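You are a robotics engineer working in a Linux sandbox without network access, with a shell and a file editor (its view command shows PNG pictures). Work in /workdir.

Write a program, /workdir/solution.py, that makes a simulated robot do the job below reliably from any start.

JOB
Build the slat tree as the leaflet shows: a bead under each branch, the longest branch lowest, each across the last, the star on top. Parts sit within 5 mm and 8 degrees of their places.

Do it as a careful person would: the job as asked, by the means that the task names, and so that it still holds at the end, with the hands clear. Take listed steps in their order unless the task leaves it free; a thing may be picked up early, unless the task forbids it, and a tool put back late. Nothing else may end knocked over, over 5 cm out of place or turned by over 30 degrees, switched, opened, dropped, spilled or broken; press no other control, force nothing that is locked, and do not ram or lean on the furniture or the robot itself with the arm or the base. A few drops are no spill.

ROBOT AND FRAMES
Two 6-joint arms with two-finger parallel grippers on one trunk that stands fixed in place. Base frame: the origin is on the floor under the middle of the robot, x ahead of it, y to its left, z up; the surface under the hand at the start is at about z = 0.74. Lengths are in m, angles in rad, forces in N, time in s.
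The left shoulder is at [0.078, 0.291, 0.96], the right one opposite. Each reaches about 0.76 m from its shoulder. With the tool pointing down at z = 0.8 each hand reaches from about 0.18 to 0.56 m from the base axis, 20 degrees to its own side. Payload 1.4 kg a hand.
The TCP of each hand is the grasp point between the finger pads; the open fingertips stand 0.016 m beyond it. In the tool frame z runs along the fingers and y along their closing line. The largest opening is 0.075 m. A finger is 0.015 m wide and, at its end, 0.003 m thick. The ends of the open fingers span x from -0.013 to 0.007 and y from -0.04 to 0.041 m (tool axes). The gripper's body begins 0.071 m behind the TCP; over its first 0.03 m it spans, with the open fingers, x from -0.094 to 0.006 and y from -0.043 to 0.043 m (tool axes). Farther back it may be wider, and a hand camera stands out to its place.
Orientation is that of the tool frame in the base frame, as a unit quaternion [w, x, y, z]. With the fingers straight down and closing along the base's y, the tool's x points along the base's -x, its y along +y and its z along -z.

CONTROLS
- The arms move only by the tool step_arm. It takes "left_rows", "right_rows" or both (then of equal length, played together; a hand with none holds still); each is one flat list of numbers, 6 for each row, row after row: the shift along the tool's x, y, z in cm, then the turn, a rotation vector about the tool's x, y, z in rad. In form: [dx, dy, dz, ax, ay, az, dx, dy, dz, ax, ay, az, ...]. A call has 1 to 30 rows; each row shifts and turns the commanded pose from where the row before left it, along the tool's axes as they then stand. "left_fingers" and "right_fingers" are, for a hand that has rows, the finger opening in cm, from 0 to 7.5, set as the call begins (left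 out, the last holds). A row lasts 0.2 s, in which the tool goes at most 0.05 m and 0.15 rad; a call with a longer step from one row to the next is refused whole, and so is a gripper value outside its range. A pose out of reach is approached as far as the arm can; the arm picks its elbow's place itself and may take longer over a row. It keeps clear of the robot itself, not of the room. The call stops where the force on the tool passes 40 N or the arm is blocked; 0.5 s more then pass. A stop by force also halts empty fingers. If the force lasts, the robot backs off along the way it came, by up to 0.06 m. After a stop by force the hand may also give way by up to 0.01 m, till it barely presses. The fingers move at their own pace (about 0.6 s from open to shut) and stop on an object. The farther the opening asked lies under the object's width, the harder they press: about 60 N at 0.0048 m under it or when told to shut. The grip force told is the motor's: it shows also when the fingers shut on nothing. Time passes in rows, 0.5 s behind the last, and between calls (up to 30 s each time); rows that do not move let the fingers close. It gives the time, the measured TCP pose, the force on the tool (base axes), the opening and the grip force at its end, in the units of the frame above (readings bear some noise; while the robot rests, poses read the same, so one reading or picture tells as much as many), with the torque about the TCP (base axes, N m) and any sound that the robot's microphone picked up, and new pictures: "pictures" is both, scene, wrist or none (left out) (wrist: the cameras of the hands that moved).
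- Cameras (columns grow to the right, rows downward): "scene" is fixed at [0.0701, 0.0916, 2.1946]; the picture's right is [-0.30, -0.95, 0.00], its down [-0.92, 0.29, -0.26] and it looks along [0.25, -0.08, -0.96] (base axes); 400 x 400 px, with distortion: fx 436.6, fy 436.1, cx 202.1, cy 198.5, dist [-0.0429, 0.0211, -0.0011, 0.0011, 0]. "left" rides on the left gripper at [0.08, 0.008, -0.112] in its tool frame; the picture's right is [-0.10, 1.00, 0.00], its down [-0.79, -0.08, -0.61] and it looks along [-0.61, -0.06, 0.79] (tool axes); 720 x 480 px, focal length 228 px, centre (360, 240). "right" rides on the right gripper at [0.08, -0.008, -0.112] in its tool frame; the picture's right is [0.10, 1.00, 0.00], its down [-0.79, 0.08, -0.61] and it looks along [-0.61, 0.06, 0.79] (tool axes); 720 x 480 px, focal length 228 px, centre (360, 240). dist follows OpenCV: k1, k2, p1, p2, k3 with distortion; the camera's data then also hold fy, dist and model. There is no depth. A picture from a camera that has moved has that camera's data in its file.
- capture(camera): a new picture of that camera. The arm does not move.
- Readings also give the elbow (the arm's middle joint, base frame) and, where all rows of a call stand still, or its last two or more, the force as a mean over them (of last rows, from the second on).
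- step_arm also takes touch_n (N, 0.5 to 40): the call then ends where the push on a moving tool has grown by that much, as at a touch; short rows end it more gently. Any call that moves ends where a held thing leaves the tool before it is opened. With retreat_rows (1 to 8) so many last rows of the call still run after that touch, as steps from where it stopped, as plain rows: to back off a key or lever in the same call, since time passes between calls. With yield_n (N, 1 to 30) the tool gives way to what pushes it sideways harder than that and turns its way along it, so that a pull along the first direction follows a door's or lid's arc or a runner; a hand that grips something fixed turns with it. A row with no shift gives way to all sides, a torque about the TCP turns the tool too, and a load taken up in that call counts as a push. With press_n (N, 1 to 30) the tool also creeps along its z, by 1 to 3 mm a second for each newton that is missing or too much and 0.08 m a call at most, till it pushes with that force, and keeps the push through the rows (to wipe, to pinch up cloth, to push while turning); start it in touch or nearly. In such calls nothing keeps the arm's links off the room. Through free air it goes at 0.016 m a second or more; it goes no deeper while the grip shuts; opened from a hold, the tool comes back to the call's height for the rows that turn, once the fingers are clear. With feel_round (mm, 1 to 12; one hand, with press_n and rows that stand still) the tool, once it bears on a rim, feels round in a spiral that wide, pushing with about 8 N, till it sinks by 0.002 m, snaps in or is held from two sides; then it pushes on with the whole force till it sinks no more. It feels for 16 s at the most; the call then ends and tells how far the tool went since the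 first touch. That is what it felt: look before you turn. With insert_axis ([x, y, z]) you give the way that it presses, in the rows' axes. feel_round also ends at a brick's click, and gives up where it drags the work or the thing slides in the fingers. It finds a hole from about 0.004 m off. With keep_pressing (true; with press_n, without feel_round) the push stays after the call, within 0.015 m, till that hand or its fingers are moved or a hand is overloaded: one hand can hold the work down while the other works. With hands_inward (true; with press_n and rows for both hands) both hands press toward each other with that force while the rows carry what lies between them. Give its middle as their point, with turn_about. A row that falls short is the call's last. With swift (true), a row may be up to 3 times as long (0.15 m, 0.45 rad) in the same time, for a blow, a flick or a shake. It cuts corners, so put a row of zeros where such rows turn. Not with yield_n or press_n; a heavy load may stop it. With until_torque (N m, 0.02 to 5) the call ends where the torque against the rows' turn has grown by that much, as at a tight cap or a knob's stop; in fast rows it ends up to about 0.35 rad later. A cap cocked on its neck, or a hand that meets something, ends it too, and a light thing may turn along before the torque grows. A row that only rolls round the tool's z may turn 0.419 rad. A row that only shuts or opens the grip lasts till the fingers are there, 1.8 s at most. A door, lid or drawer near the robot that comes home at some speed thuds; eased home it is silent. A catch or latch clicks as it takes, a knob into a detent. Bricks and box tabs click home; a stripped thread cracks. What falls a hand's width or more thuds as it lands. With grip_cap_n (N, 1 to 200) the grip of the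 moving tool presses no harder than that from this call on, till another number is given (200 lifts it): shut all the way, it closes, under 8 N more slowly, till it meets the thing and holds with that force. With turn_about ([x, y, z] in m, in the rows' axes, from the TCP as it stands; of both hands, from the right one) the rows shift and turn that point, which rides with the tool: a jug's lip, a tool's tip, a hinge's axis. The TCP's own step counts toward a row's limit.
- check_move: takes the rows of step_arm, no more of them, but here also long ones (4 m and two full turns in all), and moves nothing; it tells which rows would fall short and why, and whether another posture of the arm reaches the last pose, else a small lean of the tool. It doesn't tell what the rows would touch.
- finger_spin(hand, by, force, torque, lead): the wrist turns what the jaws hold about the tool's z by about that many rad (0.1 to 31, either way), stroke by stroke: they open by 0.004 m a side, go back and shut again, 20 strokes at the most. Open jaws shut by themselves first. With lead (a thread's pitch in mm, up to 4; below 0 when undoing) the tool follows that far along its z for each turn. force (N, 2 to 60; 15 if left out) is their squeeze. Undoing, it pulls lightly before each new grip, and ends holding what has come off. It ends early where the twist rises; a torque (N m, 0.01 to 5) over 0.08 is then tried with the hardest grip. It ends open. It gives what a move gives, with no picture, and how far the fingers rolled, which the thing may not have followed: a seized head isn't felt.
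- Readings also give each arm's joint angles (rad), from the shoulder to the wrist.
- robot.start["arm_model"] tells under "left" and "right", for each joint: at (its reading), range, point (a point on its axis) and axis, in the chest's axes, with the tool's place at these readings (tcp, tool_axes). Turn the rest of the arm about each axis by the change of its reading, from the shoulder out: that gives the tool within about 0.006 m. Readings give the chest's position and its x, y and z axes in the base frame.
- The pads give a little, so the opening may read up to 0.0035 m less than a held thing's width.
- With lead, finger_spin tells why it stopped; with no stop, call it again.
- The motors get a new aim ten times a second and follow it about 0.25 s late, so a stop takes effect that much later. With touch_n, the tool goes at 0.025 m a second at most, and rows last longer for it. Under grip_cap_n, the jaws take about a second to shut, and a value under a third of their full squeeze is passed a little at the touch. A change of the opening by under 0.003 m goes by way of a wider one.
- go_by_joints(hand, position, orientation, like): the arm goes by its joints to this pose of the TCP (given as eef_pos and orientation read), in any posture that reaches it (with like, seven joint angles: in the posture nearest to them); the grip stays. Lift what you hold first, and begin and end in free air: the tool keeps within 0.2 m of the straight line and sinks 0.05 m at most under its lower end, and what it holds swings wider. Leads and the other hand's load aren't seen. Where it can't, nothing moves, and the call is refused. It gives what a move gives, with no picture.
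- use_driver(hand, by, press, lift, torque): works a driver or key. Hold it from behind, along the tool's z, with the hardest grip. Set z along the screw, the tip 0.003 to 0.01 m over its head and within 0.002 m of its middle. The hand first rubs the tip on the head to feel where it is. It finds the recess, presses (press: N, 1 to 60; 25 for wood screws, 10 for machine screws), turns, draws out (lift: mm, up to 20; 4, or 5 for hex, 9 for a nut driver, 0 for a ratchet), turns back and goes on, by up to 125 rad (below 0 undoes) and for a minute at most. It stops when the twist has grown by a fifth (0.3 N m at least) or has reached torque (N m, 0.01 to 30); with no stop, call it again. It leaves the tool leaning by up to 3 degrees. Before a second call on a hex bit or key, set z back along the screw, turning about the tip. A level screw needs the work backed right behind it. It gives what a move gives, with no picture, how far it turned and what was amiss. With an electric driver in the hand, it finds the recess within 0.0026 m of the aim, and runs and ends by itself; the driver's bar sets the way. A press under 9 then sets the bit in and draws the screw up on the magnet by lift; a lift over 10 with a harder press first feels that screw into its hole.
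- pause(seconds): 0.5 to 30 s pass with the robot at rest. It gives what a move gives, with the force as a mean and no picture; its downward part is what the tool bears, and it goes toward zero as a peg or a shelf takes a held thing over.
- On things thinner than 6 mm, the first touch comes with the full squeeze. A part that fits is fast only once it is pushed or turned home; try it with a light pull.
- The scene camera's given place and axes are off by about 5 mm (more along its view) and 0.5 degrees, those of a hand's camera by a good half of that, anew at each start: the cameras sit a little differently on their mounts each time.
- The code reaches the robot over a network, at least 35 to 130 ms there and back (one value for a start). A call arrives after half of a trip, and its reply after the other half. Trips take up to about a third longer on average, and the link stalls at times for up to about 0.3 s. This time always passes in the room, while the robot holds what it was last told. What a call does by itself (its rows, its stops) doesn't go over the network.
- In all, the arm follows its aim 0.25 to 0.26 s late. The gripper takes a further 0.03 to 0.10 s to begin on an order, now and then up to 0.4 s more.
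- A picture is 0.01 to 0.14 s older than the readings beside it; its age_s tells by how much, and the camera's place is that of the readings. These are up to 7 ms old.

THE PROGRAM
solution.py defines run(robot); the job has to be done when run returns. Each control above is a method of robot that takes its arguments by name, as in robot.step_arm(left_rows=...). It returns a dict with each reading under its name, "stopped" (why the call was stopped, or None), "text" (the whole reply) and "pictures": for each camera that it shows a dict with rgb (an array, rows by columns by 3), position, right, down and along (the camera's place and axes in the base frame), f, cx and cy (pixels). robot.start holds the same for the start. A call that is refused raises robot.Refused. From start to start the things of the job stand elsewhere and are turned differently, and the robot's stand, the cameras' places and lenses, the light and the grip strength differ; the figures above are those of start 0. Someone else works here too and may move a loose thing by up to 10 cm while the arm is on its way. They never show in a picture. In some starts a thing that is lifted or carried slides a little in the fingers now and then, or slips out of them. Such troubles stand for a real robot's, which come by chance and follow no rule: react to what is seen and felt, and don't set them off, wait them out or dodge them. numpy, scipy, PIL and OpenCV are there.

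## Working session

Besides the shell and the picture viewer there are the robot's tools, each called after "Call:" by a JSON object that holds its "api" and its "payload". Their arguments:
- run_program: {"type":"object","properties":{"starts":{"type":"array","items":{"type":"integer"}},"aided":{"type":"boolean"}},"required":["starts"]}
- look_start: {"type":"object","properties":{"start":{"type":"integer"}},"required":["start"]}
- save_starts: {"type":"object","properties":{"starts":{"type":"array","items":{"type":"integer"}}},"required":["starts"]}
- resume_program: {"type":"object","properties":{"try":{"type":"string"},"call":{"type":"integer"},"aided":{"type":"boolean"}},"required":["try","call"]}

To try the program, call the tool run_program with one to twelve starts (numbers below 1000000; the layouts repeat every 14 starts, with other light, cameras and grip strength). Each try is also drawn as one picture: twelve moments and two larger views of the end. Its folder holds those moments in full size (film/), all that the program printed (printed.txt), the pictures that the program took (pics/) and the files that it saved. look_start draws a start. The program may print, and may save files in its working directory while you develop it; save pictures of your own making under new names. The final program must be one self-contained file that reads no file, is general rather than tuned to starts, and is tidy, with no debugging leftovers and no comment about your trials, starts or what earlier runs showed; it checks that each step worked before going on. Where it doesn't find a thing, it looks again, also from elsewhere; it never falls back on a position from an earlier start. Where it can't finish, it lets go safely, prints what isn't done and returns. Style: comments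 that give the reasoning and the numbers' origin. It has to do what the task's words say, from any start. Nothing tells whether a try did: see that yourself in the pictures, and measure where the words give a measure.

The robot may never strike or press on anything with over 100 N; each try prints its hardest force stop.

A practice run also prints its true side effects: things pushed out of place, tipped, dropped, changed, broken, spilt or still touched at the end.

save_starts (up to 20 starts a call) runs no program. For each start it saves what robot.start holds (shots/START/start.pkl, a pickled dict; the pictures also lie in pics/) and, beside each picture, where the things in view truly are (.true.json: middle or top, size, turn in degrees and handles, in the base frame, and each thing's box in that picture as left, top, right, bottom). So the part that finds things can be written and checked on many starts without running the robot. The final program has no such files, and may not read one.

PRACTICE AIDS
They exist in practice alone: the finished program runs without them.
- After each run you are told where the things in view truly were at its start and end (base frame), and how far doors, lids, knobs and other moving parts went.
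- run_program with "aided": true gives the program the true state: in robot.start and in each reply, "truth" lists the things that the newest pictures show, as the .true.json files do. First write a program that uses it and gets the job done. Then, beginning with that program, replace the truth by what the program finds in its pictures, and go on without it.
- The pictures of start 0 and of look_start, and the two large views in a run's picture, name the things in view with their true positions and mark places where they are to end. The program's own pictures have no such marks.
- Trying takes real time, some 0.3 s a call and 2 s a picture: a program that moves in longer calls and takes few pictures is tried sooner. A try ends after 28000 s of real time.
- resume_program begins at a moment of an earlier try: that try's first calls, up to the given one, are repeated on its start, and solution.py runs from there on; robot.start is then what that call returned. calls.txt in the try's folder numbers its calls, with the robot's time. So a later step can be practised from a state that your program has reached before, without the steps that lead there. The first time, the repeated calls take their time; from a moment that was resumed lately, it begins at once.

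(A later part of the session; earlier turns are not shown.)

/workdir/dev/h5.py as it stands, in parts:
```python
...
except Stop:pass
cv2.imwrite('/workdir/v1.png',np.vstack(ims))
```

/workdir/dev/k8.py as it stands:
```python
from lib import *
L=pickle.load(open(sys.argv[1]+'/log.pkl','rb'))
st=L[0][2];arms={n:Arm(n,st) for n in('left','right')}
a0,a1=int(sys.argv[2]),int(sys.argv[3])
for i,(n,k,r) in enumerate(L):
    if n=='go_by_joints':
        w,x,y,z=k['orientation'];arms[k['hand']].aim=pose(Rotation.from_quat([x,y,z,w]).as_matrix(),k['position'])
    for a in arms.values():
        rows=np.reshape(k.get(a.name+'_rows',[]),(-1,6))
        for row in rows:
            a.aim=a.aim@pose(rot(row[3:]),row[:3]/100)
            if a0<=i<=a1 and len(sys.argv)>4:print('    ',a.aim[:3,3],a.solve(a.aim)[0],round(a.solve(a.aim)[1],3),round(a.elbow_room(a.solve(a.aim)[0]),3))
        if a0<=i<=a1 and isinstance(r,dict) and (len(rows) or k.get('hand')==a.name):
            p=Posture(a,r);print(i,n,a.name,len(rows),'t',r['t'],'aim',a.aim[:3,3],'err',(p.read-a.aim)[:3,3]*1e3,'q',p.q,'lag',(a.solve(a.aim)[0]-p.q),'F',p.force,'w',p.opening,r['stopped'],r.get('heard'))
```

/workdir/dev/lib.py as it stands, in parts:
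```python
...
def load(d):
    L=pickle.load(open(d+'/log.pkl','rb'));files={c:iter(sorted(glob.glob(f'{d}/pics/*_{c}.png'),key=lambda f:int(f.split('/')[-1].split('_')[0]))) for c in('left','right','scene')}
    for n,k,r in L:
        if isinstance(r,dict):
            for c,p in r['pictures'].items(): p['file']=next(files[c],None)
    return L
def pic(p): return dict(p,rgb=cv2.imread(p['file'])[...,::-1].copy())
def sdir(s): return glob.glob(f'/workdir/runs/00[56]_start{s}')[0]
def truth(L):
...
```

Call:
{"api": "run_program", "payload": {"starts": [40,41,42,43,44,45,46,47,48,49,50,51]}}

```text
start 40: the program ran to its end; ended at 1110 s after 566 calls; force stops 0; side effects: none; picture: runs/025_start40/film.png
truly, at the start (base frame, m): log slice stand middle [0.548, 0.033, 0.758], turned -61.0 degrees; square tree trunk middle [0.517, -0.315, 0.749], turned -83.0 degrees; tree bead middle [0.605, -0.376, 0.752], turned 1.0 degrees; tree branch middle [0.495, 0.285, 0.75], turned -90.0 degrees; tree bead middle [0.478, -0.178, 0.748], turned -127.0 degrees; tree branch middle [0.607, 0.325, 0.75], turned -90.0 degrees; tree bead middle [0.391, -0.392, 0.752], turned 174.0 degrees; tree branch middle [0.375, 0.268, 0.75], turned -94.0 degrees; tree bead middle [0.387, -0.103, 0.748], turned 92.0 degrees; tree branch middle [0.388, 0.118, 0.746], turned 157.0 degrees; tree bead middle [0.496, -0.09, 0.748], turned -27.0 degrees; tree branch middle [0.432, 0.008, 0.746], turned -86.0 degrees; tree bead middle [0.387, -0.18, 0.748], turned 28.0 degrees; tree branch middle [0.379, 0.486, 0.746], turned 144.0 degrees; tree bead middle [0.669, -0.101, 0.748], turned 13.0 degrees; tree branch middle [0.551, 0.22, 0.75], turned 169.0 degrees
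truly, at the end (base frame, m): log slice stand middle [0.55, 0.035, 0.758], turned -60.0 degrees; tree bead middle [0.547, 0.035, 0.867], turned 78.0 degrees; tree branch middle [0.549, 0.035, 0.798], turned -61.0 degrees; tree bead middle [0.547, 0.035, 0.895], turned -68.0 degrees; tree branch middle [0.548, 0.035, 0.826], turned -151.0 degrees; tree bead middle [0.545, 0.036, 0.951], turned -174.0 degrees; tree branch middle [0.548, 0.035, 0.853], turned -61.0 degrees; tree bead middle [0.549, 0.035, 0.812], turned 150.0 degrees; tree branch middle [0.547, 0.035, 0.881], turned -151.0 degrees; tree bead middle [0.549, 0.035, 0.784], turned -20.0 degrees; tree branch middle [0.546, 0.035, 0.909], turned -61.0 degrees; tree bead middle [0.548, 0.035, 0.839], turned 55.0 degrees; tree branch middle [0.546, 0.036, 0.937], turned -151.0 degrees; tree bead middle [0.546, 0.036, 0.923], turned 33.0 degrees; tree branch middle [0.545, 0.036, 0.965], turned 119.0 degrees; tree top star middle [0.545, 0.035, 1.002], turned 120.0 degrees
Trying again: the trunk did not go on
The tree is built.

start 41: the program ran to its end; ended at 1061 s after 530 calls; force stops 0; side effects: none; picture: runs/025_start41/film.png
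truly, at the start (base frame, m): log slice stand middle [0.464, 0.013, 0.758], turned -90.0 degrees; square tree trunk middle [0.445, -0.15, 0.749], turned -90.0 degrees; tree bead middle [0.557, -0.352, 0.752], turned 67.0 degrees; tree branch middle [0.405, 0.418, 0.75], turned 96.0 degrees; tree bead middle [0.333, 0.003, 0.748], turned 17.0 degrees; tree branch middle [0.551, 0.442, 0.75], turned -90.0 degrees; tree bead middle [0.282, 0.013, 0.748], turned -101.0 degrees; tree branch middle [0.328, 0.35, 0.75], turned -90.0 degrees; tree bead middle [0.619, 0.022, 0.748], turned -50.0 degrees; tree branch middle [0.359, 0.12, 0.746], turned -2.0 degrees; tree bead middle [0.397, -0.347, 0.752], turned 44.0 degrees; tree branch middle [0.607, 0.104, 0.746], turned 160.0 degrees; tree bead middle [0.397, -0.435, 0.748], turned -127.0 degrees; tree branch middle [0.391, 0.559, 0.746], turned -154.0 degrees; tree bead middle [0.541, -0.247, 0.752], turned 125.0 degrees; tree branch middle [0.741, 0.381, 0.746], turned 21.0 degrees
truly, at the end (base frame, m): log slice stand middle [0.464, 0.014, 0.758], turned -90.0 degrees; tree bead middle [0.461, 0.014, 0.923], turned 164.0 degrees; tree branch middle [0.463, 0.014, 0.798], turned 0.0 degrees; tree bead middle [0.463, 0.013, 0.784], turned -86.0 degrees; tree branch middle [0.463, 0.014, 0.826], turned 89.0 degrees; tree bead middle [0.462, 0.014, 0.895], turned -37.0 degrees; tree branch middle [0.463, 0.013, 0.853], turned -180.0 degrees; tree bead middle [0.461, 0.013, 0.951], turned -50.0 degrees; tree branch middle [0.462, 0.013, 0.881], turned 90.0 degrees; tree bead middle [0.463, 0.013, 0.867], turned 37.0 degrees; tree branch middle [0.461, 0.014, 0.909], turned -180.0 degrees; tree bead middle [0.463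, 0.014, 0.839], turned -129.0 degrees; tree branch middle [0.461, 0.014, 0.937], turned 90.0 degrees; tree bead middle [0.463, 0.014, 0.812], turned -171.0 degrees; tree branch middle [0.461, 0.014, 0.965], turned 0.0 degrees; tree top star middle [0.461, 0.014, 1.002], turned 180.0 degrees
Trying again: the trunk is no longer where it was
The tree is built.

start 42: the program ran to its end; ended at 1075 s after 513 calls; force stops 0; side effects: none; picture: runs/025_start42/film.png
truly, at the start (base frame, m): log slice stand middle [0.518, 0.029, 0.758], turned -176.0 degrees; square tree trunk middle [0.435, -0.256, 0.749], turned -87.0 degrees; tree bead middle [0.292, -0.122, 0.748], turned 94.0 degrees; tree branch middle [0.377, 0.33, 0.75], turned -86.0 degrees; tree bead middle [0.311, 0.038, 0.748], turned 173.0 degrees; tree branch middle [0.519, 0.144, 0.746], turned 177.0 degrees; tree bead middle [0.333, -0.324, 0.752], turned -24.0 degrees; tree branch middle [0.269, 0.272, 0.75], turned -86.0 degrees; tree bead middle [0.348, -0.029, 0.748], turned -113.0 degrees; tree branch middle [0.671, 0.334, 0.746], turned -55.0 degrees; tree bead middle [0.355, -0.147, 0.748], turned -111.0 degrees; tree branch middle [0.251, 0.049, 0.746], turned -113.0 degrees; tree bead middle [0.35, -0.382, 0.752], turned 177.0 degrees; tree branch middle [0.301, 0.394, 0.75], turned 43.0 degrees; tree bead middle [0.55, -0.412, 0.752], turned -91.0 degrees; tree branch middle [0.329, 0.487, 0.746], turned -63.0 degrees
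truly, at the end (base frame, m): log slice stand middle [0.518, 0.029, 0.758], turned -176.0 degrees; tree bead middle [0.515, 0.028, 0.923], turned -161.0 degrees; tree branch middle [0.517, 0.029, 0.798], turned -176.0 degrees; tree bead middle [0.516, 0.029, 0.895], turned -91.0 degrees; tree branch middle [0.517, 0.029, 0.826], turned 94.0 degrees; tree bead middle [0.515, 0.028, 0.951], turned -52.0 degrees; tree branch middle [0.516, 0.029, 0.853], turned -176.0 degrees; tree bead middle [0.517, 0.029, 0.784], turned 12.0 degrees; tree branch middle [0.516, 0.029, 0.881], turned -86.0 degrees; tree bead middle [0.517, 0.028, 0.812], turned -132.0 degrees; tree branch middle [0.515, 0.028, 0.909], turned 4.0 degrees; tree bead middle [0.516, 0.029, 0.867], turned 170.0 degrees; tree branch middle [0.515, 0.028, 0.937], turned -87.0 degrees; tree bead middle [0.516, 0.029, 0.839], turned 1.0 degrees; tree branch middle [0.515, 0.028, 0.965], turned -176.0 degrees; tree top star middle [0.515, 0.028, 1.002], turned 4.0 degrees
Trying again: the 136 mm branch is no longer where it was
The tree is built.

start 43: the program ran to its end; ended at 1310 s after 622 calls; force stops 0; side effects: none; picture: runs/025_start43/film.png
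truly, at the start (base frame, m): log slice stand middle [0.4, 0.018, 0.758], turned -128.0 degrees; square tree trunk middle [0.463, -0.141, 0.749], turned -90.0 degrees; tree bead middle [0.274, -0.287, 0.748], turned -49.0 degrees; tree branch middle [0.433, 0.183, 0.746], turned -179.0 degrees; tree bead middle [0.329, -0.307, 0.752], turned -122.0 degrees; tree branch middle [0.708, 0.383, 0.746], turned -63.0 degrees; tree bead middle [0.545, -0.319, 0.752], turned -92.0 degrees; tree branch middle [0.333, 0.335, 0.75], turned -90.0 degrees; tree bead middle [0.264, -0.034, 0.748], turned -53.0 degrees; tree branch middle [0.542, 0.351, 0.75], turned -80.0 degrees; tree bead middle [0.559, -0.194, 0.752], turned -110.0 degrees; tree branch middle [0.598, 0.17, 0.746], turned 71.0 degrees; tree bead middle [0.383, -0.187, 0.752], turned 39.0 degrees; tree branch middle [0.456, 0.31, 0.75], turned 123.0 degrees; tree bead middle [0.408, -0.267, 0.752], turned 58.0 degrees; tree branch middle [0.558, 0.057, 0.746], turned -56.0 degrees
truly, at the end (base frame, m): log slice stand middle [0.405, 0.023, 0.758], turned -128.0 degrees; tree bead middle [0.404, 0.022, 0.923], turned -31.0 degrees; tree branch middle [0.405, 0.023, 0.798], turned 141.0 degrees; tree bead middle [0.404, 0.022, 0.951], turned -47.0 degrees; tree branch middle [0.405, 0.023, 0.826], turned 51.0 degrees; tree bead middle [0.404, 0.023, 0.839], turned -43.0 degrees; tree branch middle [0.405, 0.023, 0.853], turned 141.0 degrees; tree bead middle [0.405, 0.023, 0.784], turned 170.0 degrees; tree branch middle [0.404, 0.022, 0.881], turned 51.0 degrees; tree bead middle [0.405, 0.023, 0.812], turned -43.0 degrees; tree branch middle [0.404, 0.022, 0.909], turned -39.0 degrees; tree bead middle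 [0.404, 0.023, 0.867], turned 87.0 degrees; tree branch middle [0.404, 0.022, 0.937], turned -129.0 degrees; tree bead middle [0.404, 0.023, 0.895], turned 7.0 degrees; tree branch middle [0.404, 0.022, 0.965], turned -39.0 degrees; tree top star middle [0.405, 0.022, 1.002], turned -39.0 degrees
The tree is built.

start 44: the program ran to its end; ended at 911 s after 435 calls; force stops 22, the hardest at 60 N; side effects: none; picture: runs/025_start44/film.png
truly, at the start (base frame, m): log slice stand middle [0.432, -0.081, 0.758], turned -90.0 degrees; square tree trunk middle [0.345, -0.3, 0.749], turned -90.0 degrees; tree bead middle [0.241, -0.133, 0.748], turned -87.0 degrees; tree branch middle [0.274, 0.243, 0.75], turned 105.0 degrees; tree bead middle [0.339, -0.486, 0.752], turned 179.0 degrees; tree branch middle [0.457, 0.275, 0.75], turned -90.0 degrees; tree bead middle [0.191, -0.148, 0.748], turned 115.0 degrees; tree branch middle [0.176, 0.201, 0.746], turned -91.0 degrees; tree branch middle [0.401, 0.295, 0.75], turned -90.0 degrees; tree branch middle [0.428, 0.15, 0.75], turned 5.0 degrees; tree bead middle [0.227, -0.218, 0.748], turned 61.0 degrees; tree branch middle [0.223, 0.414, 0.746], turned -145.0 degrees; tree bead middle [0.299, -0.367, 0.752], turned -1.0 degrees; tree branch middle [0.262, 0.019, 0.746], turned -134.0 degrees; tree top star middle [0.608, -0.356, 0.771], turned 38.0 degrees; tree branch tray middle [0.345, 0.235, 0.747], turned -90.0 degrees
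truly, at the end (base frame, m): log slice stand middle [0.433, -0.081, 0.758], turned -90.0 degrees; square tree trunk middle [0.435, -0.079, 0.867], turned -90.0 degrees; tree bead middle [0.434, -0.08, 0.784], turned -113.0 degrees; tree branch middle [0.434, -0.08, 0.798], turned 0.0 degrees; tree bead middle [0.434, -0.08, 0.812], turned 179.0 degrees; tree branch middle [0.434, -0.079, 0.826], turned -90.0 degrees; tree bead middle [0.191, -0.148, 0.748], turned 115.0 degrees; tree branch middle [0.434, -0.079, 0.853], turned 0.0 degrees; tree bead middle [0.434, -0.078, 0.867], turned -121.0 degrees; tree branch middle [0.435, -0.078, 0.881], turned -90.0 degrees; tree branch middle [0.428, 0.15, 0.75], turned 5.0 degrees; tree bead middle [0.227, -0.218, 0.748], turned 61.0 degrees; tree branch middle [0.223, 0.414, 0.746], turned -145.0 degrees; tree bead middle [0.434, -0.079, 0.839], turned 133.0 degrees; tree branch middle [0.262, 0.019, 0.746], turned -134.0 degrees; tree top star middle [0.608, -0.356, 0.771], turned 38.0 degrees
 hand stopped in row 2 (left hand): the force on the tool passed its limit at 49 N (the readings are from after the stop); the commanded pose is now the measured one
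Trying again: the left hand stopped in row 3 (left hand): the force on the tool passed its limit at 60 N (the readings are from after the stop); the commanded pose is now the measured one
Trying again: the left hand stopped in row 3 (left hand): the force on the tool passed its limit at 52 N (the readings are from after the stop); the commanded pose is now the measured one
Trying again: the left hand stopped in row 3 (left hand): the force on the tool passed its limit at 55 N (the readings are from after the stop); the commanded pose is now the measured one
Trying again: the left hand stopped in row 3 (left hand): the force on the tool passed its limit at 49 N (the readings are from after the stop); the commanded pose is now the measured one
Trying again: the left hand stopped in row 3 (left hand): the force on the tool passed its limit at 58 N (the readings are from after the stop); the commanded pose is now the measured one
Trying again: the left hand stopped in row 3 (left hand): the force on the tool passed its limit at 48 N (the readings are from after the stop); the commanded pose is now the measured one
Trying again: the left hand stopped in row 3 (left hand): the force on the tool passed its limit at 57 N (the readings are from after the stop); the commanded pose is now the measured one
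Trying again: the left hand stopped in row 3 (left hand): the force on the tool passed its limit at 47 N (the readings are from after the stop); the commanded pose is now the measured one
Trying again: the left hand stopped in row 3 (left hand): the force on the tool passed its limit at 57 N (the readings are from after the stop); the commanded pose is now the measured one
Trying again: the left hand stopped in row 3 (left hand): the force on the tool passed its limit at 47 N (the readings are from after the stop); the commanded pose is now the measured one
Trying again: the left hand stopped in row 3 (left hand): the force on the tool passed its limit at 55 N (the readings are from after the stop); the commanded pose is now the measured one
Trying again: the left hand stopped in row 3 (left hand): the force on the tool passed its limit at 47 N (the readings are from after the stop); the commanded pose is now the measured one
Not mounted: bead, 92 mm branch, bead, 70 mm branch, bead, 48 mm branch, star

start 45: the program ran to its end; ended at 1002 s after 480 calls; force stops 0; side effects: none; picture: runs/025_start45/film.png
truly, at the start (base frame, m): log slice stand middle [0.396, 0.017, 0.758], turned 97.0 degrees; square tree trunk middle [0.493, -0.316, 0.749], turned -86.0 degrees; tree bead middle [0.511, 0.019, 0.748], turned -87.0 degrees; tree branch middle [0.433, 0.302, 0.75], turned -85.0 degrees; tree bead middle [0.553, -0.189, 0.748], turned 58.0 degrees; tree branch middle [0.541, 0.351, 0.75], turned -85.0 degrees; tree bead middle [0.332, -0.149, 0.748], turned -31.0 degrees; tree branch middle [0.281, 0.035, 0.746], turned -85.0 degrees; tree bead middle [0.306, -0.092, 0.748], turned 21.0 degrees; tree branch middle [0.483,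 0.366, 0.75], turned -85.0 degrees; tree bead middle [0.551, -0.112, 0.748], turned 139.0 degrees; tree branch middle [0.543, 0.226, 0.75], turned -152.0 degrees; tree bead middle [0.429, -0.099, 0.748], turned 151.0 degrees; tree branch middle [0.351, 0.4, 0.75], turned -158.0 degrees; tree bead middle [0.264, -0.286, 0.748], turned 47.0 degrees; tree branch middle [0.758, 0.25, 0.746], turned 5.0 degrees
truly, at the end (base frame, m): log slice stand middle [0.397, 0.018, 0.758], turned 97.0 degrees; tree bead middle [0.396, 0.018, 0.784], turned -105.0 degrees; tree branch middle [0.396, 0.018, 0.798], turned 7.0 degrees; tree bead middle [0.395, 0.018, 0.839], turned 100.0 degrees; tree branch middle [0.396, 0.018, 0.826], turned 97.0 degrees; tree bead middle [0.394, 0.019, 0.895], turned -61.0 degrees; tree branch middle [0.395, 0.018, 0.853], turned 7.0 degrees; tree bead middle [0.393, 0.02, 0.923], turned -2.0 degrees; tree branch middle [0.394, 0.019, 0.881], turned 97.0 degrees; tree bead middle [0.395, 0.018, 0.812], turned -169.0 degrees; tree branch middle [0.394, 0.019, 0.909], turned -173.0 degrees; tree bead middle [0.395, 0.019, 0.867], turned 152.0 degrees; tree branch middle [0.393, 0.019, 0.937], turned 97.0 degrees; tree bead middle [0.393, 0.019, 0.951], turned 89.0 degrees; tree branch middle [0.393, 0.02, 0.965], turned 6.0 degrees; tree top star middle [0.393, 0.019, 1.002], turned 7.0 degrees
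The tree is built.

start 46: the program ran to its end; ended at 1058 s after 524 calls; force stops 0; side effects: none; picture: runs/025_start46/film.png
truly, at the start (base frame, m): log slice stand middle [0.44, -0.012, 0.758], turned 144.0 degrees; square tree trunk middle [0.408, -0.308, 0.749], turned -90.0 degrees; tree bead middle [0.476, -0.142, 0.748], turned -21.0 degrees; tree branch middle [0.653, 0.283, 0.746], turned 100.0 degrees; tree bead middle [0.252, -0.593, 0.748], turned -157.0 degrees; tree branch middle [0.507, 0.275, 0.75], turned -90.0 degrees; tree bead middle [0.286, -0.153, 0.748], turned -156.0 degrees; tree branch middle [0.291, 0.254, 0.75], turned -84.0 degrees; tree bead middle [0.568, -0.042, 0.748], turned 45.0 degrees; tree branch middle [0.412, 0.296, 0.75], turned -73.0 degrees; tree bead middle [0.225, -0.236, 0.748], turned -56.0 degrees; tree branch middle [0.451, 0.163, 0.75], turned -90.0 degrees; tree bead middle [0.454, -0.392, 0.752], turned 0.0 degrees; tree branch middle [0.385, 0.166, 0.75], turned 76.0 degrees; tree bead middle [0.285, -0.048, 0.748], turned -168.0 degrees; tree branch middle [0.357, 0.43, 0.746], turned -51.0 degrees
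truly, at the end (base frame, m): log slice stand middle [0.446, -0.007, 0.758], turned 144.0 degrees; tree branch middle [0.446, -0.007, 0.798], turned 144.0 degrees; tree bead middle [0.444, -0.006, 0.923], turned -102.0 degrees; tree branch middle [0.446, -0.006, 0.826], turned 54.0 degrees; tree bead middle [0.444, -0.006, 0.895], turned 165.0 degrees; tree branch middle [0.445, -0.006, 0.853], turned -36.0 degrees; tree bead middle [0.446, -0.007, 0.784], turned 84.0 degrees; tree branch middle [0.445, -0.006, 0.881], turned 54.0 degrees; tree bead middle [0.444, -0.006, 0.951], turned 18.0 degrees; tree branch middle [0.444, -0.006, 0.909], turned -36.0 degrees; tree bead middle [0.445, -0.006, 0.839], turned 100.0 degrees; tree branch middle [0.444, -0.006, 0.937], turned 54.0 degrees; tree bead middle [0.445, -0.006, 0.867], turned 148.0 degrees; tree branch middle [0.444, -0.006, 0.965], turned -36.0 degrees; tree top star middle [0.444, -0.006, 1.002], turned 144.0 degrees; tree bead tray middle [0.407, -0.403, 0.747], turned -90.0 degrees
The tree is built.

start 47: the program ran to its end; ended at 1163 s after 573 calls; force stops 0; side effects: none; picture: runs/025_start47/film.png
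truly, at the start (base frame, m): log slice stand middle [0.41, 0.001, 0.758], turned -7.0 degrees; square tree trunk middle [0.494, -0.148, 0.749], turned -90.0 degrees; tree bead middle [0.685, 0.133, 0.748], turned -42.0 degrees; tree branch middle [0.488, 0.354, 0.75], turned -93.0 degrees; tree bead middle [0.686, -0.335, 0.748], turned 131.0 degrees; tree branch middle [0.748, 0.389, 0.746], turned -67.0 degrees; tree bead middle [0.418, -0.319, 0.752], turned 104.0 degrees; tree branch middle [0.395, 0.366, 0.75], turned -146.0 degrees; tree bead middle [0.69, -0.009, 0.748], turned -66.0 degrees; tree branch middle [0.608, 0.361, 0.75], turned -78.0 degrees; tree bead middle [0.627, -0.24, 0.752], turned 131.0 degrees; tree branch middle [0.619, 0.07, 0.746], turned -173.0 degrees; tree bead middle [0.559, -0.29, 0.752], turned -29.0 degrees; tree branch middle [0.424, 0.56, 0.746], turned 126.0 degrees; tree bead middle [0.606, 0.004, 0.748], turned 51.0 degrees; tree branch middle [0.338, 0.155, 0.746], turned 66.0 degrees
truly, at the end (base frame, m): log slice stand middle [0.41, 0.001, 0.758], turned -7.0 degrees; tree bead middle [0.407, 0.003, 0.895], turned -90.0 degrees; tree branch middle [0.409, 0.002, 0.798], turned 173.0 degrees; tree bead middle [0.407, 0.004, 0.923], turned -158.0 degrees; tree branch middle [0.409, 0.002, 0.826], turned -97.0 degrees; tree bead middle [0.409, 0.003, 0.839], turned 129.0 degrees; tree branch middle [0.408, 0.003, 0.853], turned 173.0 degrees; tree bead middle [0.407, 0.004, 0.951], turned -60.0 degrees; tree branch middle [0.408, 0.003, 0.881], turned -97.0 degrees; tree bead middle [0.408, 0.003, 0.867], turned -176.0 degrees; tree branch middle [0.407, 0.004, 0.909], turned 173.0 degrees; tree bead middle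 [0.409, 0.002, 0.812], turned 72.0 degrees; tree branch middle [0.407, 0.004, 0.937], turned 83.0 degrees; tree bead middle [0.409, 0.001, 0.784], turned 10.0 degrees; tree branch middle [0.406, 0.005, 0.965], turned -7.0 degrees; tree top star middle [0.406, 0.005, 1.002], turned 173.0 degrees
The tree is built.

start 48: the program ran to its end; ended at 1025 s after 492 calls; force stops 0; side effects: none; picture: runs/025_start48/film.png
truly, at the start (base frame, m): log slice stand middle [0.483, -0.013, 0.758], turned -167.0 degrees; square tree trunk middle [0.388, -0.218, 0.749], turned -92.0 degrees; tree bead middle [0.345, -0.345, 0.752], turned -179.0 degrees; tree branch middle [0.391, 0.351, 0.75], turned -86.0 degrees; tree bead middle [0.27, -0.378, 0.752], turned -85.0 degrees; tree branch middle [0.694, 0.408, 0.746], turned -122.0 degrees; tree bead middle [0.413, -0.339, 0.752], turned -28.0 degrees; tree branch middle [0.282, 0.294, 0.75], turned -86.0 degrees; tree bead middle [0.313, -0.111, 0.748], turned -44.0 degrees; tree branch middle [0.335, 0.304, 0.75], turned -80.0 degrees; tree bead middle [0.269, 0.041, 0.748], turned -18.0 degrees; tree branch middle [0.334, 0.101, 0.746], turned -79.0 degrees; tree bead middle [0.601, -0.24, 0.748], turned -33.0 degrees; tree branch middle [0.459, 0.266, 0.75], turned 59.0 degrees; tree bead middle [0.502, -0.435, 0.752], turned 26.0 degrees; tree branch middle [0.25, 0.114, 0.746], turned 7.0 degrees
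truly, at the end (base frame, m): log slice stand middle [0.485, -0.013, 0.758], turned -167.0 degrees; tree bead middle [0.485, -0.012, 0.867], turned -83.0 degrees; tree branch middle [0.485, -0.012, 0.798], turned 103.0 degrees; tree bead middle [0.484, -0.012, 0.923], turned 43.0 degrees; tree branch middle [0.485, -0.012, 0.826], turned -167.0 degrees; tree bead middle [0.485, -0.012, 0.839], turned -44.0 degrees; tree branch middle [0.485, -0.012, 0.853], turned -77.0 degrees; tree bead middle [0.485, -0.013, 0.784], turned 52.0 degrees; tree branch middle [0.485, -0.012, 0.881], turned -167.0 degrees; tree bead middle [0.485, -0.012, 0.895], turned -130.0 degrees; tree branch middle [0.484, -0.012, 0.909], turned -77.0 degrees; tree bead middle [0.486, -0.012, 0.812], turned 11.0 degrees; tree branch middle [0.484, -0.012, 0.937], turned 13.0 degrees; tree bead middle [0.484, -0.011, 0.951], turned 143.0 degrees; tree branch middle [0.484, -0.012, 0.965], turned -76.0 degrees; tree top star middle [0.484, -0.012, 1.002], turned 103.0 degrees
The tree is built.

start 49: the program ran to its end; ended at 980 s after 489 calls; force stops 0; side effects: none; picture: runs/025_start49/film.png
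truly, at the start (base frame, m): log slice stand middle [0.355, 0.065, 0.758], turned 12.0 degrees; square tree trunk middle [0.445, -0.25, 0.749], turned -90.0 degrees; tree bead middle [0.691, -0.275, 0.748], turned -174.0 degrees; tree branch middle [0.397, 0.246, 0.75], turned 47.0 degrees; tree bead middle [0.301, -0.546, 0.748], turned 84.0 degrees; tree branch middle [0.555, 0.259, 0.75], turned 84.0 degrees; tree bead middle [0.405, -0.132, 0.748], turned 177.0 degrees; tree branch middle [0.536, 0.075, 0.746], turned -110.0 degrees; tree bead middle [0.597, -0.09, 0.748], turned 176.0 degrees; tree branch middle [0.497, 0.364, 0.75], turned -92.0 degrees; tree bead middle [0.269, -0.425, 0.748], turned 156.0 degrees; tree branch middle [0.493, 0.232, 0.75], turned -92.0 degrees; tree bead middle [0.266, -0.335, 0.748], turned 35.0 degrees; tree branch middle [0.369, 0.372, 0.75], turned -25.0 degrees; tree bead middle [0.322, -0.115, 0.748], turned 166.0 degrees; tree branch middle [0.75, 0.253, 0.746], turned 26.0 degrees
truly, at the end (base frame, m): log slice stand middle [0.355, 0.065, 0.758], turned 12.0 degrees; tree bead middle [0.353, 0.065, 0.867], turned -95.0 degrees; tree branch middle [0.354, 0.065, 0.798], turned -79.0 degrees; tree bead middle [0.352, 0.065, 0.895], turned -95.0 degrees; tree branch middle [0.353, 0.065, 0.826], turned 11.0 degrees; tree bead middle [0.353, 0.065, 0.839], turned 146.0 degrees; tree branch middle [0.353, 0.065, 0.853], turned -79.0 degrees; tree bead middle [0.354, 0.065, 0.812], turned -122.0 degrees; tree branch middle [0.352, 0.065, 0.881], turned -169.0 degrees; tree bead middle [0.352, 0.065, 0.923], turned -162.0 degrees; tree branch middle [0.352, 0.065, 0.909], turned -79.0 degrees; tree bead middle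 [0.351, 0.064, 0.951], turned -175.0 degrees; tree branch middle [0.351, 0.065, 0.937], turned 11.0 degrees; tree bead middle [0.354, 0.065, 0.784], turned -168.0 degrees; tree branch middle [0.351, 0.065, 0.965], turned -79.0 degrees; tree top star middle [0.351, 0.064, 1.002], turned 101.0 degrees
The tree is built.

start 50: the program ran to its end; ended at 1188 s after 576 calls; force stops 0; side effects: none; picture: runs/025_start50/film.png
truly, at the start (base frame, m): log slice stand middle [0.461, -0.004, 0.758], turned -13.0 degrees; square tree trunk middle [0.495, -0.15, 0.749], turned -90.0 degrees; tree bead middle [0.346, -0.02, 0.748], turned 2.0 degrees; tree branch middle [0.669, 0.055, 0.746], turned 85.0 degrees; tree bead middle [0.502, -0.41, 0.748], turned -98.0 degrees; tree branch middle [0.607, 0.425, 0.75], turned -90.0 degrees; tree bead middle [0.35, -0.433, 0.748], turned 77.0 degrees; tree branch middle [0.345, 0.137, 0.746], turned -99.0 degrees; tree bead middle [0.738, -0.226, 0.748], turned 68.0 degrees; tree branch middle [0.581, 0.608, 0.746], turned -12.0 degrees; tree bead middle [0.482, -0.197, 0.752], turned 57.0 degrees; tree branch middle [0.601, 0.201, 0.746], turned -106.0 degrees; tree bead middle [0.313, -0.17, 0.748], turned 52.0 degrees; tree branch middle [0.318, 0.445, 0.746], turned -74.0 degrees; tree bead middle [0.599, -0.041, 0.748], turned -106.0 degrees; tree branch middle [0.498, 0.195, 0.746], turned 72.0 degrees
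truly, at the end (base frame, m): log slice stand middle [0.462, -0.004, 0.758], turned -13.0 degrees; tree bead middle [0.462, -0.003, 0.784], turned -8.0 degrees; tree branch middle [0.462, -0.004, 0.798], turned 77.0 degrees; tree bead middle [0.462, -0.004, 0.839], turned -17.0 degrees; tree branch middle [0.462, -0.004, 0.826], turned 167.0 degrees; tree bead middle [0.463, -0.004, 0.895], turned -148.0 degrees; tree branch middle [0.462, -0.004, 0.853], turned -103.0 degrees; tree bead middle [0.462, -0.004, 0.951], turned 145.0 degrees; tree branch middle [0.462, -0.004, 0.881], turned -13.0 degrees; tree bead middle [0.462, -0.004, 0.812], turned 126.0 degrees; tree branch middle [0.462, -0.004, 0.909], turned 77.0 degrees; tree bead middle [0.463, -0.004, 0.923], turned 26.0 degrees; tree branch middle [0.462, -0.004, 0.937], turned 167.0 degrees; tree bead middle [0.462, -0.004, 0.867], turned -126.0 degrees; tree branch middle [0.462, -0.004, 0.965], turned 77.0 degrees; tree top star middle [0.462, -0.004, 1.002], turned 76.0 degrees
Trying again: the 48 mm branch is no longer where it was
The tree is built.

start 51: the program ran to its end; ended at 863 s after 364 calls; force stops 0; side effects: none; picture: runs/025_start51/film.png
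truly, at the start (base frame, m): log slice stand middle [0.487, 0.0, 0.758], turned 91.0 degrees; square tree trunk middle [0.415, -0.2, 0.749], turned -90.0 degrees; tree bead middle [0.378, -0.463, 0.748], turned 25.0 degrees; tree branch middle [0.281, -0.039, 0.746], turned 85.0 degrees; tree bead middle [0.432, -0.116, 0.748], turned 148.0 degrees; tree branch middle [0.323, 0.339, 0.75], turned -92.0 degrees; tree bead middle [0.707, -0.339, 0.748], turned 6.0 degrees; tree branch middle [0.447, 0.392, 0.75], turned -90.0 degrees; tree bead middle [0.434, -0.469, 0.748], turned 55.0 degrees; tree branch middle [0.219, 0.532, 0.746], turned 78.0 degrees; tree bead middle [0.214, -0.332, 0.748], turned 113.0 degrees; tree branch middle [0.435, 0.527, 0.746], turned -4.0 degrees; tree bead middle [0.278, -0.488, 0.748], turned 80.0 degrees; tree branch middle [0.392, 0.116, 0.746], turned 131.0 degrees; tree bead middle [0.358, -0.001, 0.748], turned -126.0 degrees; tree branch middle [0.382, 0.385, 0.75], turned 155.0 degrees
truly, at the end (base frame, m): log slice stand middle [0.488, 0.001, 0.758], turned 91.0 degrees; square tree trunk middle [0.486, 0.002, 0.867], turned -89.0 degrees; tree bead middle [0.378, -0.463, 0.748], turned 25.0 degrees; tree branch middle [0.487, 0.001, 0.798], turned -179.0 degrees; tree bead middle [0.487, 0.001, 0.812], turned 114.0 degrees; tree branch middle [0.331, 0.252, 0.756], turned -88.0 degrees; tree bead middle [0.707, -0.339, 0.748], turned 6.0 degrees; tree branch middle [0.447, 0.392, 0.75], turned -90.0 degrees; tree bead middle [0.434, -0.469, 0.748], turned 55.0 degrees; tree branch middle [0.219, 0.532, 0.746], turned 78.0 degrees; tree bead middle [0.214, -0.332, 0.748], turned 113.0 degrees; tree branch middle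 [0.435, 0.527, 0.746], turned -4.0 degrees; tree bead middle [0.278, -0.488, 0.748], turned 80.0 degrees; tree branch middle [0.392, 0.116, 0.746], turned 131.0 degrees; tree bead middle [0.487, 0.001, 0.784], turned 84.0 degrees; tree branch middle [0.382, 0.385, 0.75], turned 155.0 degrees
Trying again: the left hand stopped in row 1 (left hand): the held thing left the tool; the commanded pose is now the measured one
Trying again: the 180 mm branch has slipped out
Trying again: the right hand stopped in row 13 (right hand): the held thing left the tool; the commanded pose is now the measured one
Trying again: the 158 mm branch has slipped out
Trying again: the 158 mm branch is no longer where it was
Trying again: the 158 mm branch is no longer where it was
Trying again: the 158 mm branch is no longer where it was
Trying again: the 158 mm branch is no longer where it was
Trying again: the 158 mm branch is no longer where it was
Trying again: the 158 mm branch is no longer where it was
Trying again: the 158 mm branch is no longer where it was
Trying again: the 158 mm branch is no longer where it was
Trying again: the 158 mm branch is no longer where it was
Trying again: the 158 mm branch is no longer where it was
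Trying again: the 158 mm branch is no longer where it was
Trying again: the 158 mm branch is no longer where it was
Trying again: the 158 mm branch is no longer where it was
Trying again: the 158 mm branch is no longer where it was
Not mounted: 158 mm branch, bead, 136 mm branch, bead, 114 mm branch, bead, 92 mm branch, bead, 70 mm branch, bead, 48 mm branch, star
```

```bash
cd /workdir/runs; grep -n -m1 -B25 -A14 MISHAP 025_start44/log.txt | cut -c1-200; echo; head -100 025_start51/log.txt | tail -52 | cut -c1-170
```

```text
226-[337 54s] settle [-0.83  0.67  0.86] [-4.9 -5.8  2.2]
227-[338 54s] width 0.0231 0.024
228-[340 54s] held branch 0.00/0
229-[340 54s] in hand 2 0.7598 0.9598 [ 0.15 -0.25 -0.67] [0.47 1.23 0.2 ]
230-[340 54s] mount 114 mm branch 0.312
231-[345 55s] tree stand 0.78/106 | trunk 0.91/141 | branch 0.88/77
232-[345 55s] off 0.02 [-0.26 -5.14 -1.79] [ 0.64  0.11 -0.11] [8.1 0.7 2.2]
233-[347 55s] tree stand 0.78/107 | trunk 0.91/129 | branch 0.90/78
234-[347 55s] off 0.007 [ 2.18  1.23 -0.89] [ 0.11 -0.24 -0.17] [ 4.8 -1.6  2.4]
235-[349 55s] tree stand 0.78/107 | trunk 0.88/129 | branch 0.91/78
236-[349 55s] off 0.007 [-0.61 -0.22  0.09] [-0.23  0.27 -0.3 ] [-3.8 -0.5 -2.8]
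237-[351 55s] tree stand 0.77/126 | trunk 0.88/103 | branch 0.88/77
238-[351 55s] off -0.012 [ 0.37  0.31 -1.  ] [-0.8  -0.48 -0.13] [7.3 1.  2. ]
239-[352 55s] down 0.0647 [ 0.47  0.05 -1.18] [-0.6 -0.2  2.7] 0.0231
240-[353 55s] down 0.0323 [ 1.11  0.47 -0.48] [-1.   0.1  1.8] 0.0231
241-[354 55s] down 0.0 [ 0.25  2.65 -0.61] [ 2.1 -1.6  4.4] 0.0231
242-[357 55s] tree stand 0.52/237 | trunk 0.90/123
243-[357 56s] take bead left 52.0 0.7349
244-[361 56s] before bead 0.50/61
245-[362 56s] settle [2.97 1.74 2.19] [ -8.3 -10.9   2.6]
246-[363 56s] settle [1.57 2.67 2.68] [ 8.   9.8 -1.9]
247-[364 56s] settle [1.09 2.15 2.27] [ 0.   0.9 -0.3]
248-[365 56s] settle [1.71 2.02 1.89] [2.1 2.5 0.6]
249-[366 56s] settle [2.35 2.29 2.13] [-1.9 -3.4  1.3]
250-[367 56s] width 0.0241 0.027
251:[369 56s] MISHAP the left hand stopped in row 6 (left hand): the force on the tool passed its limit at 40 N (the readings are from after the stop); the commanded pose is now the measured one
252-[370 56s] held bead 0.00/0
253-[370 56s] in hand 2 0.7378 0.9378 [-4.53 -1.   -4.79] [-0.39  0.13  0.5 ]
254-[370 56s] mount bead 0.2353
255-[374 56s] MISHAP the left hand stopped in row 5 (left hand): the force on the tool passed its limit at 40 N (the readings are from after the stop); the commanded pose is now the measured one
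256-[375 56s] held bead 0.00/0
257-[375 56s] in hand 28 0.3987 0.7746 [-8.88 -1.29  0.92] [-0.04  5.56 -0.  ]
258-[375 56s] mount bead 0.3191
259-[378 57s] MISHAP the left hand stopped in row 4 (left hand): the force on the tool passed its limit at 54 N (the readings are from after the stop); the commanded pose is now the measured one
260-[379 57s] held bead 0.00/0
261-[379 57s] in hand 28 0.3556 0.5556 [-4.67 -0.14 -3.35] [ 0.4  -1.39 -0.51]
262-[379 59s] put bead 0.9647
263-[381 59s] MISHAP the left hand stopped in row 3 (left hand): the force on the tool passed its limit at 57 N (the readings are from after the stop); the commanded pose is now the measured one
264-[382 59s] held bead 0.00/0
265-[382 59s] in hand 28 0.0 0.4949 [-17.14  -1.26   8.72] [ 0.06  6.39 -0.14]

[93 34s] off -0.012 [-0.93  0.12 -2.11] [ 0.22  0.22 -0.11] [ 0.8 -0.1  3.4]
[95 34s] down 0.1642 [-0.5  -0.21 -0.96] [-0.9  1.2  1.7] 0.0263
[96 34s] down 0.1313 [-1.24  0.38 -0.2 ] [-0.1 -0.1  2.1] 0.0263
[97 34s] down 0.0985 [-1.25  0.51 -1.18] [0.  0.9 3.5] 0.0263
[98 34s] down 0.0657 [-1.48  0.89 -1.41] [0.6 0.3 3.4] 0.0263
[99 34s] down 0.0328 [-0.58  1.04 -1.24] [-3.8  0.5  3.1] 0.0263
[100 34s] down 0.0 [-0.13  0.8   0.13] [-2.4  2.6  5.3] 0.0263
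[103 34s] tree stand 0.63/332 | trunk 0.98/213
[103 35s] take 180 mm branch left 47.0 0.8686
[107 35s] before branch 0.88/97
[108 35s] settle [-1.52  1.7  -0.6 ] [-0.3  2.7  3.1]
[109 35s] settle [ 0.21  0.08 -0.99] [-2.6  3.4  4. ]
[110 35s] width 0.0228 0.024
[113 35s] MISHAP the left hand stopped in row 1 (left hand): the held thing left the tool; the commanded pose is now the measured one
[114 35s] MISHAP the 180 mm branch has slipped out
[117 35s] sighted 180 mm branch 0.7474 True [278.93 -20.98 746.94] 84.2647 [0. 0. 1.]
[117 35s] search 
[117 35s] take 180 mm branch left 47.0 0.8686
[120 35s] before branch 0.85/98
[121 35s] settle [-1.01 -0.08 -0.5 ] [1.  1.5 3.8]
[122 35s] width 0.0229 0.024
[124 35s] held branch 0.00/0
[124 35s] in hand 2 0.8212 1.0212 [-0.92  0.2   0.34] [ 0.   -0.15 -0.36]
[124 35s] mount 180 mm branch 0.1594
[128 36s] tree stand 0.86/165 | trunk 0.95/250 | branch 0.89/166
[128 36s] off 0.02 [ 0.28 -1.32 -0.93] [-0.24  0.19 -0.18] [-5.2  5.7 -3.3]
[130 36s] tree stand 0.82/195 | trunk 0.95/244 | branch 0.92/164
[130 36s] off 0.007 [-0.53 -0.59 -3.23] [ 0.57  0.68 -0.17] [ 4.1 -2.9  2.2]
[132 36s] tree stand 0.77/223 | trunk 0.91/233 | branch 0.88/165
[132 36s] off -0.012 [-0.53 -0.11 -2.8 ] [0.61 0.31 0.11] [ 3.7 -3.7  0.8]
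[133 36s] down 0.1508 [-0.34  0.59 -1.06] [ 2.7 -2.6  2.9] 0.0229
[134 36s] down 0.1207 [-0.05  0.55 -1.09] [-2.6  1.   1.7] 0.0229
[135 36s] down 0.0905 [-0.06  0.37 -1.03] [0.7 0.2 3.2] 0.0229
[136 36s] down 0.0603 [-0.73 -0.54  0.46] [-0.4  0.4  2.7] 0.0229
[137 36s] down 0.0302 [-0.47 -0.53  0.43] [ 0.3 -0.3  2.9] 0.0229
[138 36s] down 0.0 [ 0.22 -0.44  0.03] [-0.8  0.2  3.5] 0.0229
[141 36s] tree stand 0.63/294 | trunk 0.74/197
[141 37s] take bead right 47.0 0.6952
[145 37s] before bead 0.88/53
[146 37s] settle [-2.91 -0.15  0.41] [-0.9 -0.3  2.3]
[147 37s] settle [ 2.19 -0.31  0.9 ] [-5.4  0.7  3. ]
[148 37s] settle [-1.63 -1.32 -1.  ] [ 2.4 -0.1  2.3]
[149 37s] settle [-0.24 -0.72 -0.55] [-2.9  0.5  2.4]
[150 37s] width 0.0244 0.027
[152 37s] held bead 0.00/0
[152 37s] in hand 28 0.4899 0.707 [ 1.46  0.65 -0.64] [ 0.04 -4.51 -0.04]
[152 38s] put bead 0.8432
[155 38s] held bead 0.00/0
[155 38s] in hand 2 0.9517 1.1517 [-0.5   0.    0.06] [-0.09  0.87  0.1 ]
[156 38s] settle [-2.3  -0.73  0.05] [-3.2 -1.7  4.6]
[157 38s] settle [3.16 0.82 2.12] [-5.8 -1.2  2.5]
[158 38s] settle [ 0.3   0.24 -0.41] [ 1.6 -1.   4.1]
```

```bash
cd /workdir/dev; python3 k8.py ../runs/025_start44 358 382 | cut -c1-260; ls ../runs/025_start44/film; cd ../runs/025_start44; cat > /workdir/dev/h9.py <<'E'
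from lib import *
L=load('/workdir/runs/'+sys.argv[1]);ims=[]
for i in map(int,sys.argv[2:]):
    for c,p in L[i][2]['pictures'].items():
        im=cv2.imread(p['file'])[::-1,::-1].copy();cv2.putText(im,f'{i} {c}',(5,20),0,.7,(0,255,255),2);ims.append(im)
if len(ims)%2:ims.append(0*ims[0])
cv2.imwrite('/workdir/v1.png',np.vstack([np.hstack(ims[k:k+2]) for k in range(0,len(ims),2)]))
E
cd /workdir/dev; python3 h9.py 025_start44 361 370 375 382
```

```text
358 step_arm left 4 t 782.6 aim [0.232 0.071 1.118] err [ 1.006 -0.756 -0.579] q [ 0.946 -0.221  1.532  1.216  1.671  0.231] lag [ 0.002  0.007 -0.013  0.017  0.003  0.011] F [-1.4  2.4 -4.4] w 0.049 None None
359 step_arm left 18 t 786.9 aim [0.606 0.37  0.987] err [-2.025  0.657  1.787] q [-0.138  0.52   1.31   0.493  1.557  0.057] lag [ 0.001  0.001  0.011 -0.021 -0.005 -0.005] F [-9.9 -2.  -2.3] w 0.049 None None
360 step_arm left 18 t 791.1 aim [0.447 0.831 0.808] err [-0.907 -0.636 -0.896] q [-0.962  1.083  1.159 -0.076  1.471 -0.066] lag [ 0.001 -0.001  0.004 -0.011 -0.003 -0.009] F [-5.5 -8.8  3. ] w 0.049 None None
361 step_arm left 1 t 791.9 aim [0.447 0.831 0.808] err [-0.407 -0.636 -0.596] q [-0.962  1.083  1.159 -0.078  1.47  -0.067] lag [ 0.    -0.001  0.003 -0.009 -0.001 -0.009] F [-5.7 -7.9  3.4] w 0.049 None None
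362 step_arm left 9 t 794.4 aim [0.466 0.847 0.777] err [ 3.157 -0.7    2.244] q [-0.943  1.268  0.906 -0.01   1.492 -0.063] lag [-0.004 -0.006  0.028 -0.028  0.002  0.005] F [ -8.3 -10.9   2.6] w 0.049 None None
363 step_arm left 2 t 795.6 aim [0.463 0.847 0.779] err [1.855 1.595 0.548] q [-0.952  1.255  0.94  -0.048  1.486 -0.059] lag [-0.002 -0.008  0.015 -0.001 -0.004  0.005] F [ 8.   9.8 -1.9] w 0.049 None None
364 step_arm left 3 t 796.8 aim [0.461 0.843 0.774] err [3.949 4.185 4.497] q [-0.951  1.25   0.956 -0.061  1.487 -0.055] lag [-0.003 -0.006  0.011  0.023 -0.006 -0.001] F [ 0.   0.9 -0.3] w 0.049 None None
365 step_arm left 3 t 798.0 aim [0.46  0.841 0.77 ] err [4.726 6.16  8.39 ] q [-0.952  1.249  0.968 -0.079  1.484 -0.054] lag [-0.001 -0.002  0.01   0.032 -0.005 -0.009] F [2.1 2.5 0.6] w 0.049 None None
366 step_arm left 3 t 799.2 aim [0.459 0.84  0.769] err [6.127 7.083 9.525] q [-0.953  1.247  0.979 -0.096  1.48  -0.056] lag [-0.    -0.004  0.012  0.041  0.001 -0.015] F [-1.9 -3.4  1.3] w 0.049 None None
367 step_arm left 4 t 800.8 aim [0.459 0.84  0.769] err [5.427 7.383 9.525] q [-0.952  1.247  0.975 -0.089  1.484 -0.061] lag [-0.    -0.004  0.016  0.034 -0.003 -0.01 ] F [0.4 0.4 1.2] w 0.0241 None None
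368 step_arm left 8 t 803.4 aim [0.449 0.829 0.808] err [ 16.77   18.06  -26.891] q [-0.95   1.232  1.016 -0.139  1.485 -0.059] lag [-0.006 -0.152  0.16   0.038 -0.007 -0.013] F [-5.4 -7.  -3.4] w 0.0241 stopped in row 6 (left hand): the force on the tool pass
369 go_by_joints left 0 t 804.2 aim [0.466 0.847 0.781] err [-0.3  0.6 -1.4] q [-0.951  1.238  1.004 -0.129  1.485 -0.059] lag [ 0.001 -0.007  0.012 -0.011  0.    -0.   ] F [ 6.9  9.1 -0.7] w 0.0241 None None
370 step_arm left 1 t 805.0 aim [0.466 0.847 0.781] err [-0.3  0.6 -1.4] q [-0.95   1.238  1.005 -0.131  1.487 -0.06 ] lag [ 0.    -0.006  0.011 -0.009 -0.002  0.001] F [ 6.5  7.6 -1. ] w 0.0241 None None
371 step_arm right 12 t 808.2 aim [ 0.339 -0.145  1.033] err [ 0.485  1.431 -2.045] q [ 0.471 -0.375  2.104  0.592  1.446 -0.175] lag [-0.01  -0.017  0.012 -0.012 -0.011  0.002] F [4.2 1.4 2.9] w 0.0358 None None
372 step_arm right 4 t 809.8 aim [ 0.339 -0.145  1.033] err [ 0.285  0.531 -2.145] q [ 0.469 -0.383  2.113  0.585  1.448 -0.171] lag [-0.008 -0.009  0.003 -0.004 -0.013 -0.002] F [4.2 1.8 2.4] w 0.075 None None
373 step_arm left 24 t 811.5 aim [0.688 0.374 0.915] err [-218.835  471.922 -133.618] q [-0.913  1.227  1.038 -0.177  1.623 -0.028] lag [ 0.78  -0.422  0.208  0.275 -0.111  0.028] F [-5.  -5.  -7.3] w 0.0236 stopped in row 5 (left hand): the force on the tool 
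374 go_by_joints left 0 t 812.4 aim [0.469 0.846 0.782] err [-1.7  1.3 -1.3] q [-0.916  1.23   1.038 -0.181  1.624 -0.026] lag [ 0.003 -0.003 -0.     0.004 -0.001 -0.001] F [ 5.2  7.6 -5.9] w 0.0235 None None
375 step_arm left 1 t 813.2 aim [0.469 0.846 0.782] err [-1.8  1.3 -1.4] q [-0.916  1.23   1.036 -0.177  1.626 -0.025] lag [ 0.003 -0.004  0.002  0.    -0.003 -0.003] F [ 3.5  7.5 -5.1] w 0.0235 None None
376 step_arm right 6 t 815.3 aim [ 0.283 -0.191  1.045] err [3.993 0.088 1.333] q [ 0.362 -0.623  2.157  0.805  1.373 -0.258] lag [-0.011 -0.012  0.009  0.008 -0.028 -0.013] F [1.9 2.6 3. ] w 0.075 None None
377 step_arm left 24 t 816.9 aim [0.687 0.369 0.909] err [-217.879  476.851 -127.787] q [-0.896  1.226  1.056 -0.21   1.699 -0.019] lag [ 0.845 -0.412  0.207  0.285  0.152  0.228] F [ 9.1 14.  -5.9] w 0.0237 stopped in row 4 (left hand): the force on the tool 
378 go_by_joints left 0 t 817.7 aim [0.469 0.846 0.782] err [-1.3  1.3 -0.6] q [-0.898  1.229  1.053 -0.211  1.699 -0.019] lag [ 0.003 -0.003  0.002  0.001 -0.     0.001] F [11.5 16.3 -4.9] w 0.0237 None None
379 step_arm left 1 t 818.5 aim [0.469 0.846 0.782] err [-1.4  1.3 -0.7] q [-0.899  1.229  1.054 -0.211  1.699 -0.019] lag [ 0.003 -0.002  0.002  0.001  0.     0.001] F [13.3 19.2 -6. ] w 0.0237 None None
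380 step_arm left 15 t 821.6 aim [0.594 0.59  0.878] err [-124.914  256.322  -98.079] q [-0.893  1.234  1.044 -0.204  1.713 -0.017] lag [ 0.331 -0.489  0.591 -0.164 -0.418 -0.144] F [17.4 22.6 -3.8] w 0.0235 stopped in row 3 (left hand): the force on the tool 
381 go_by_joints left 0 t 822.4 aim [0.469 0.847 0.78 ] err [-1.4  0.7 -0.1] q [-0.896  1.232  1.049 -0.209  1.712 -0.014] lag [ 0.003  0.002 -0.005  0.005  0.001 -0.003] F [ 9.2 13.  -2. ] w 0.0236 None None
382 step_arm left 1 t 823.2 aim [0.469 0.847 0.78 ] err [-1.4  0.7 -0.2] q [-0.896  1.233  1.049 -0.21   1.712 -0.014] lag [ 0.003  0.001 -0.005  0.005  0.001 -0.003] F [ 8.6 12.6 -2.7] w 0.0236 None None
00_0s.png
01_37s.png
02_73s.png
03_120s.png
04_158s.png
05_225s.png
06_285s.png
07_400s.png
08_496s.png
09_685s.png
10_803s.png
11_911s.png
```

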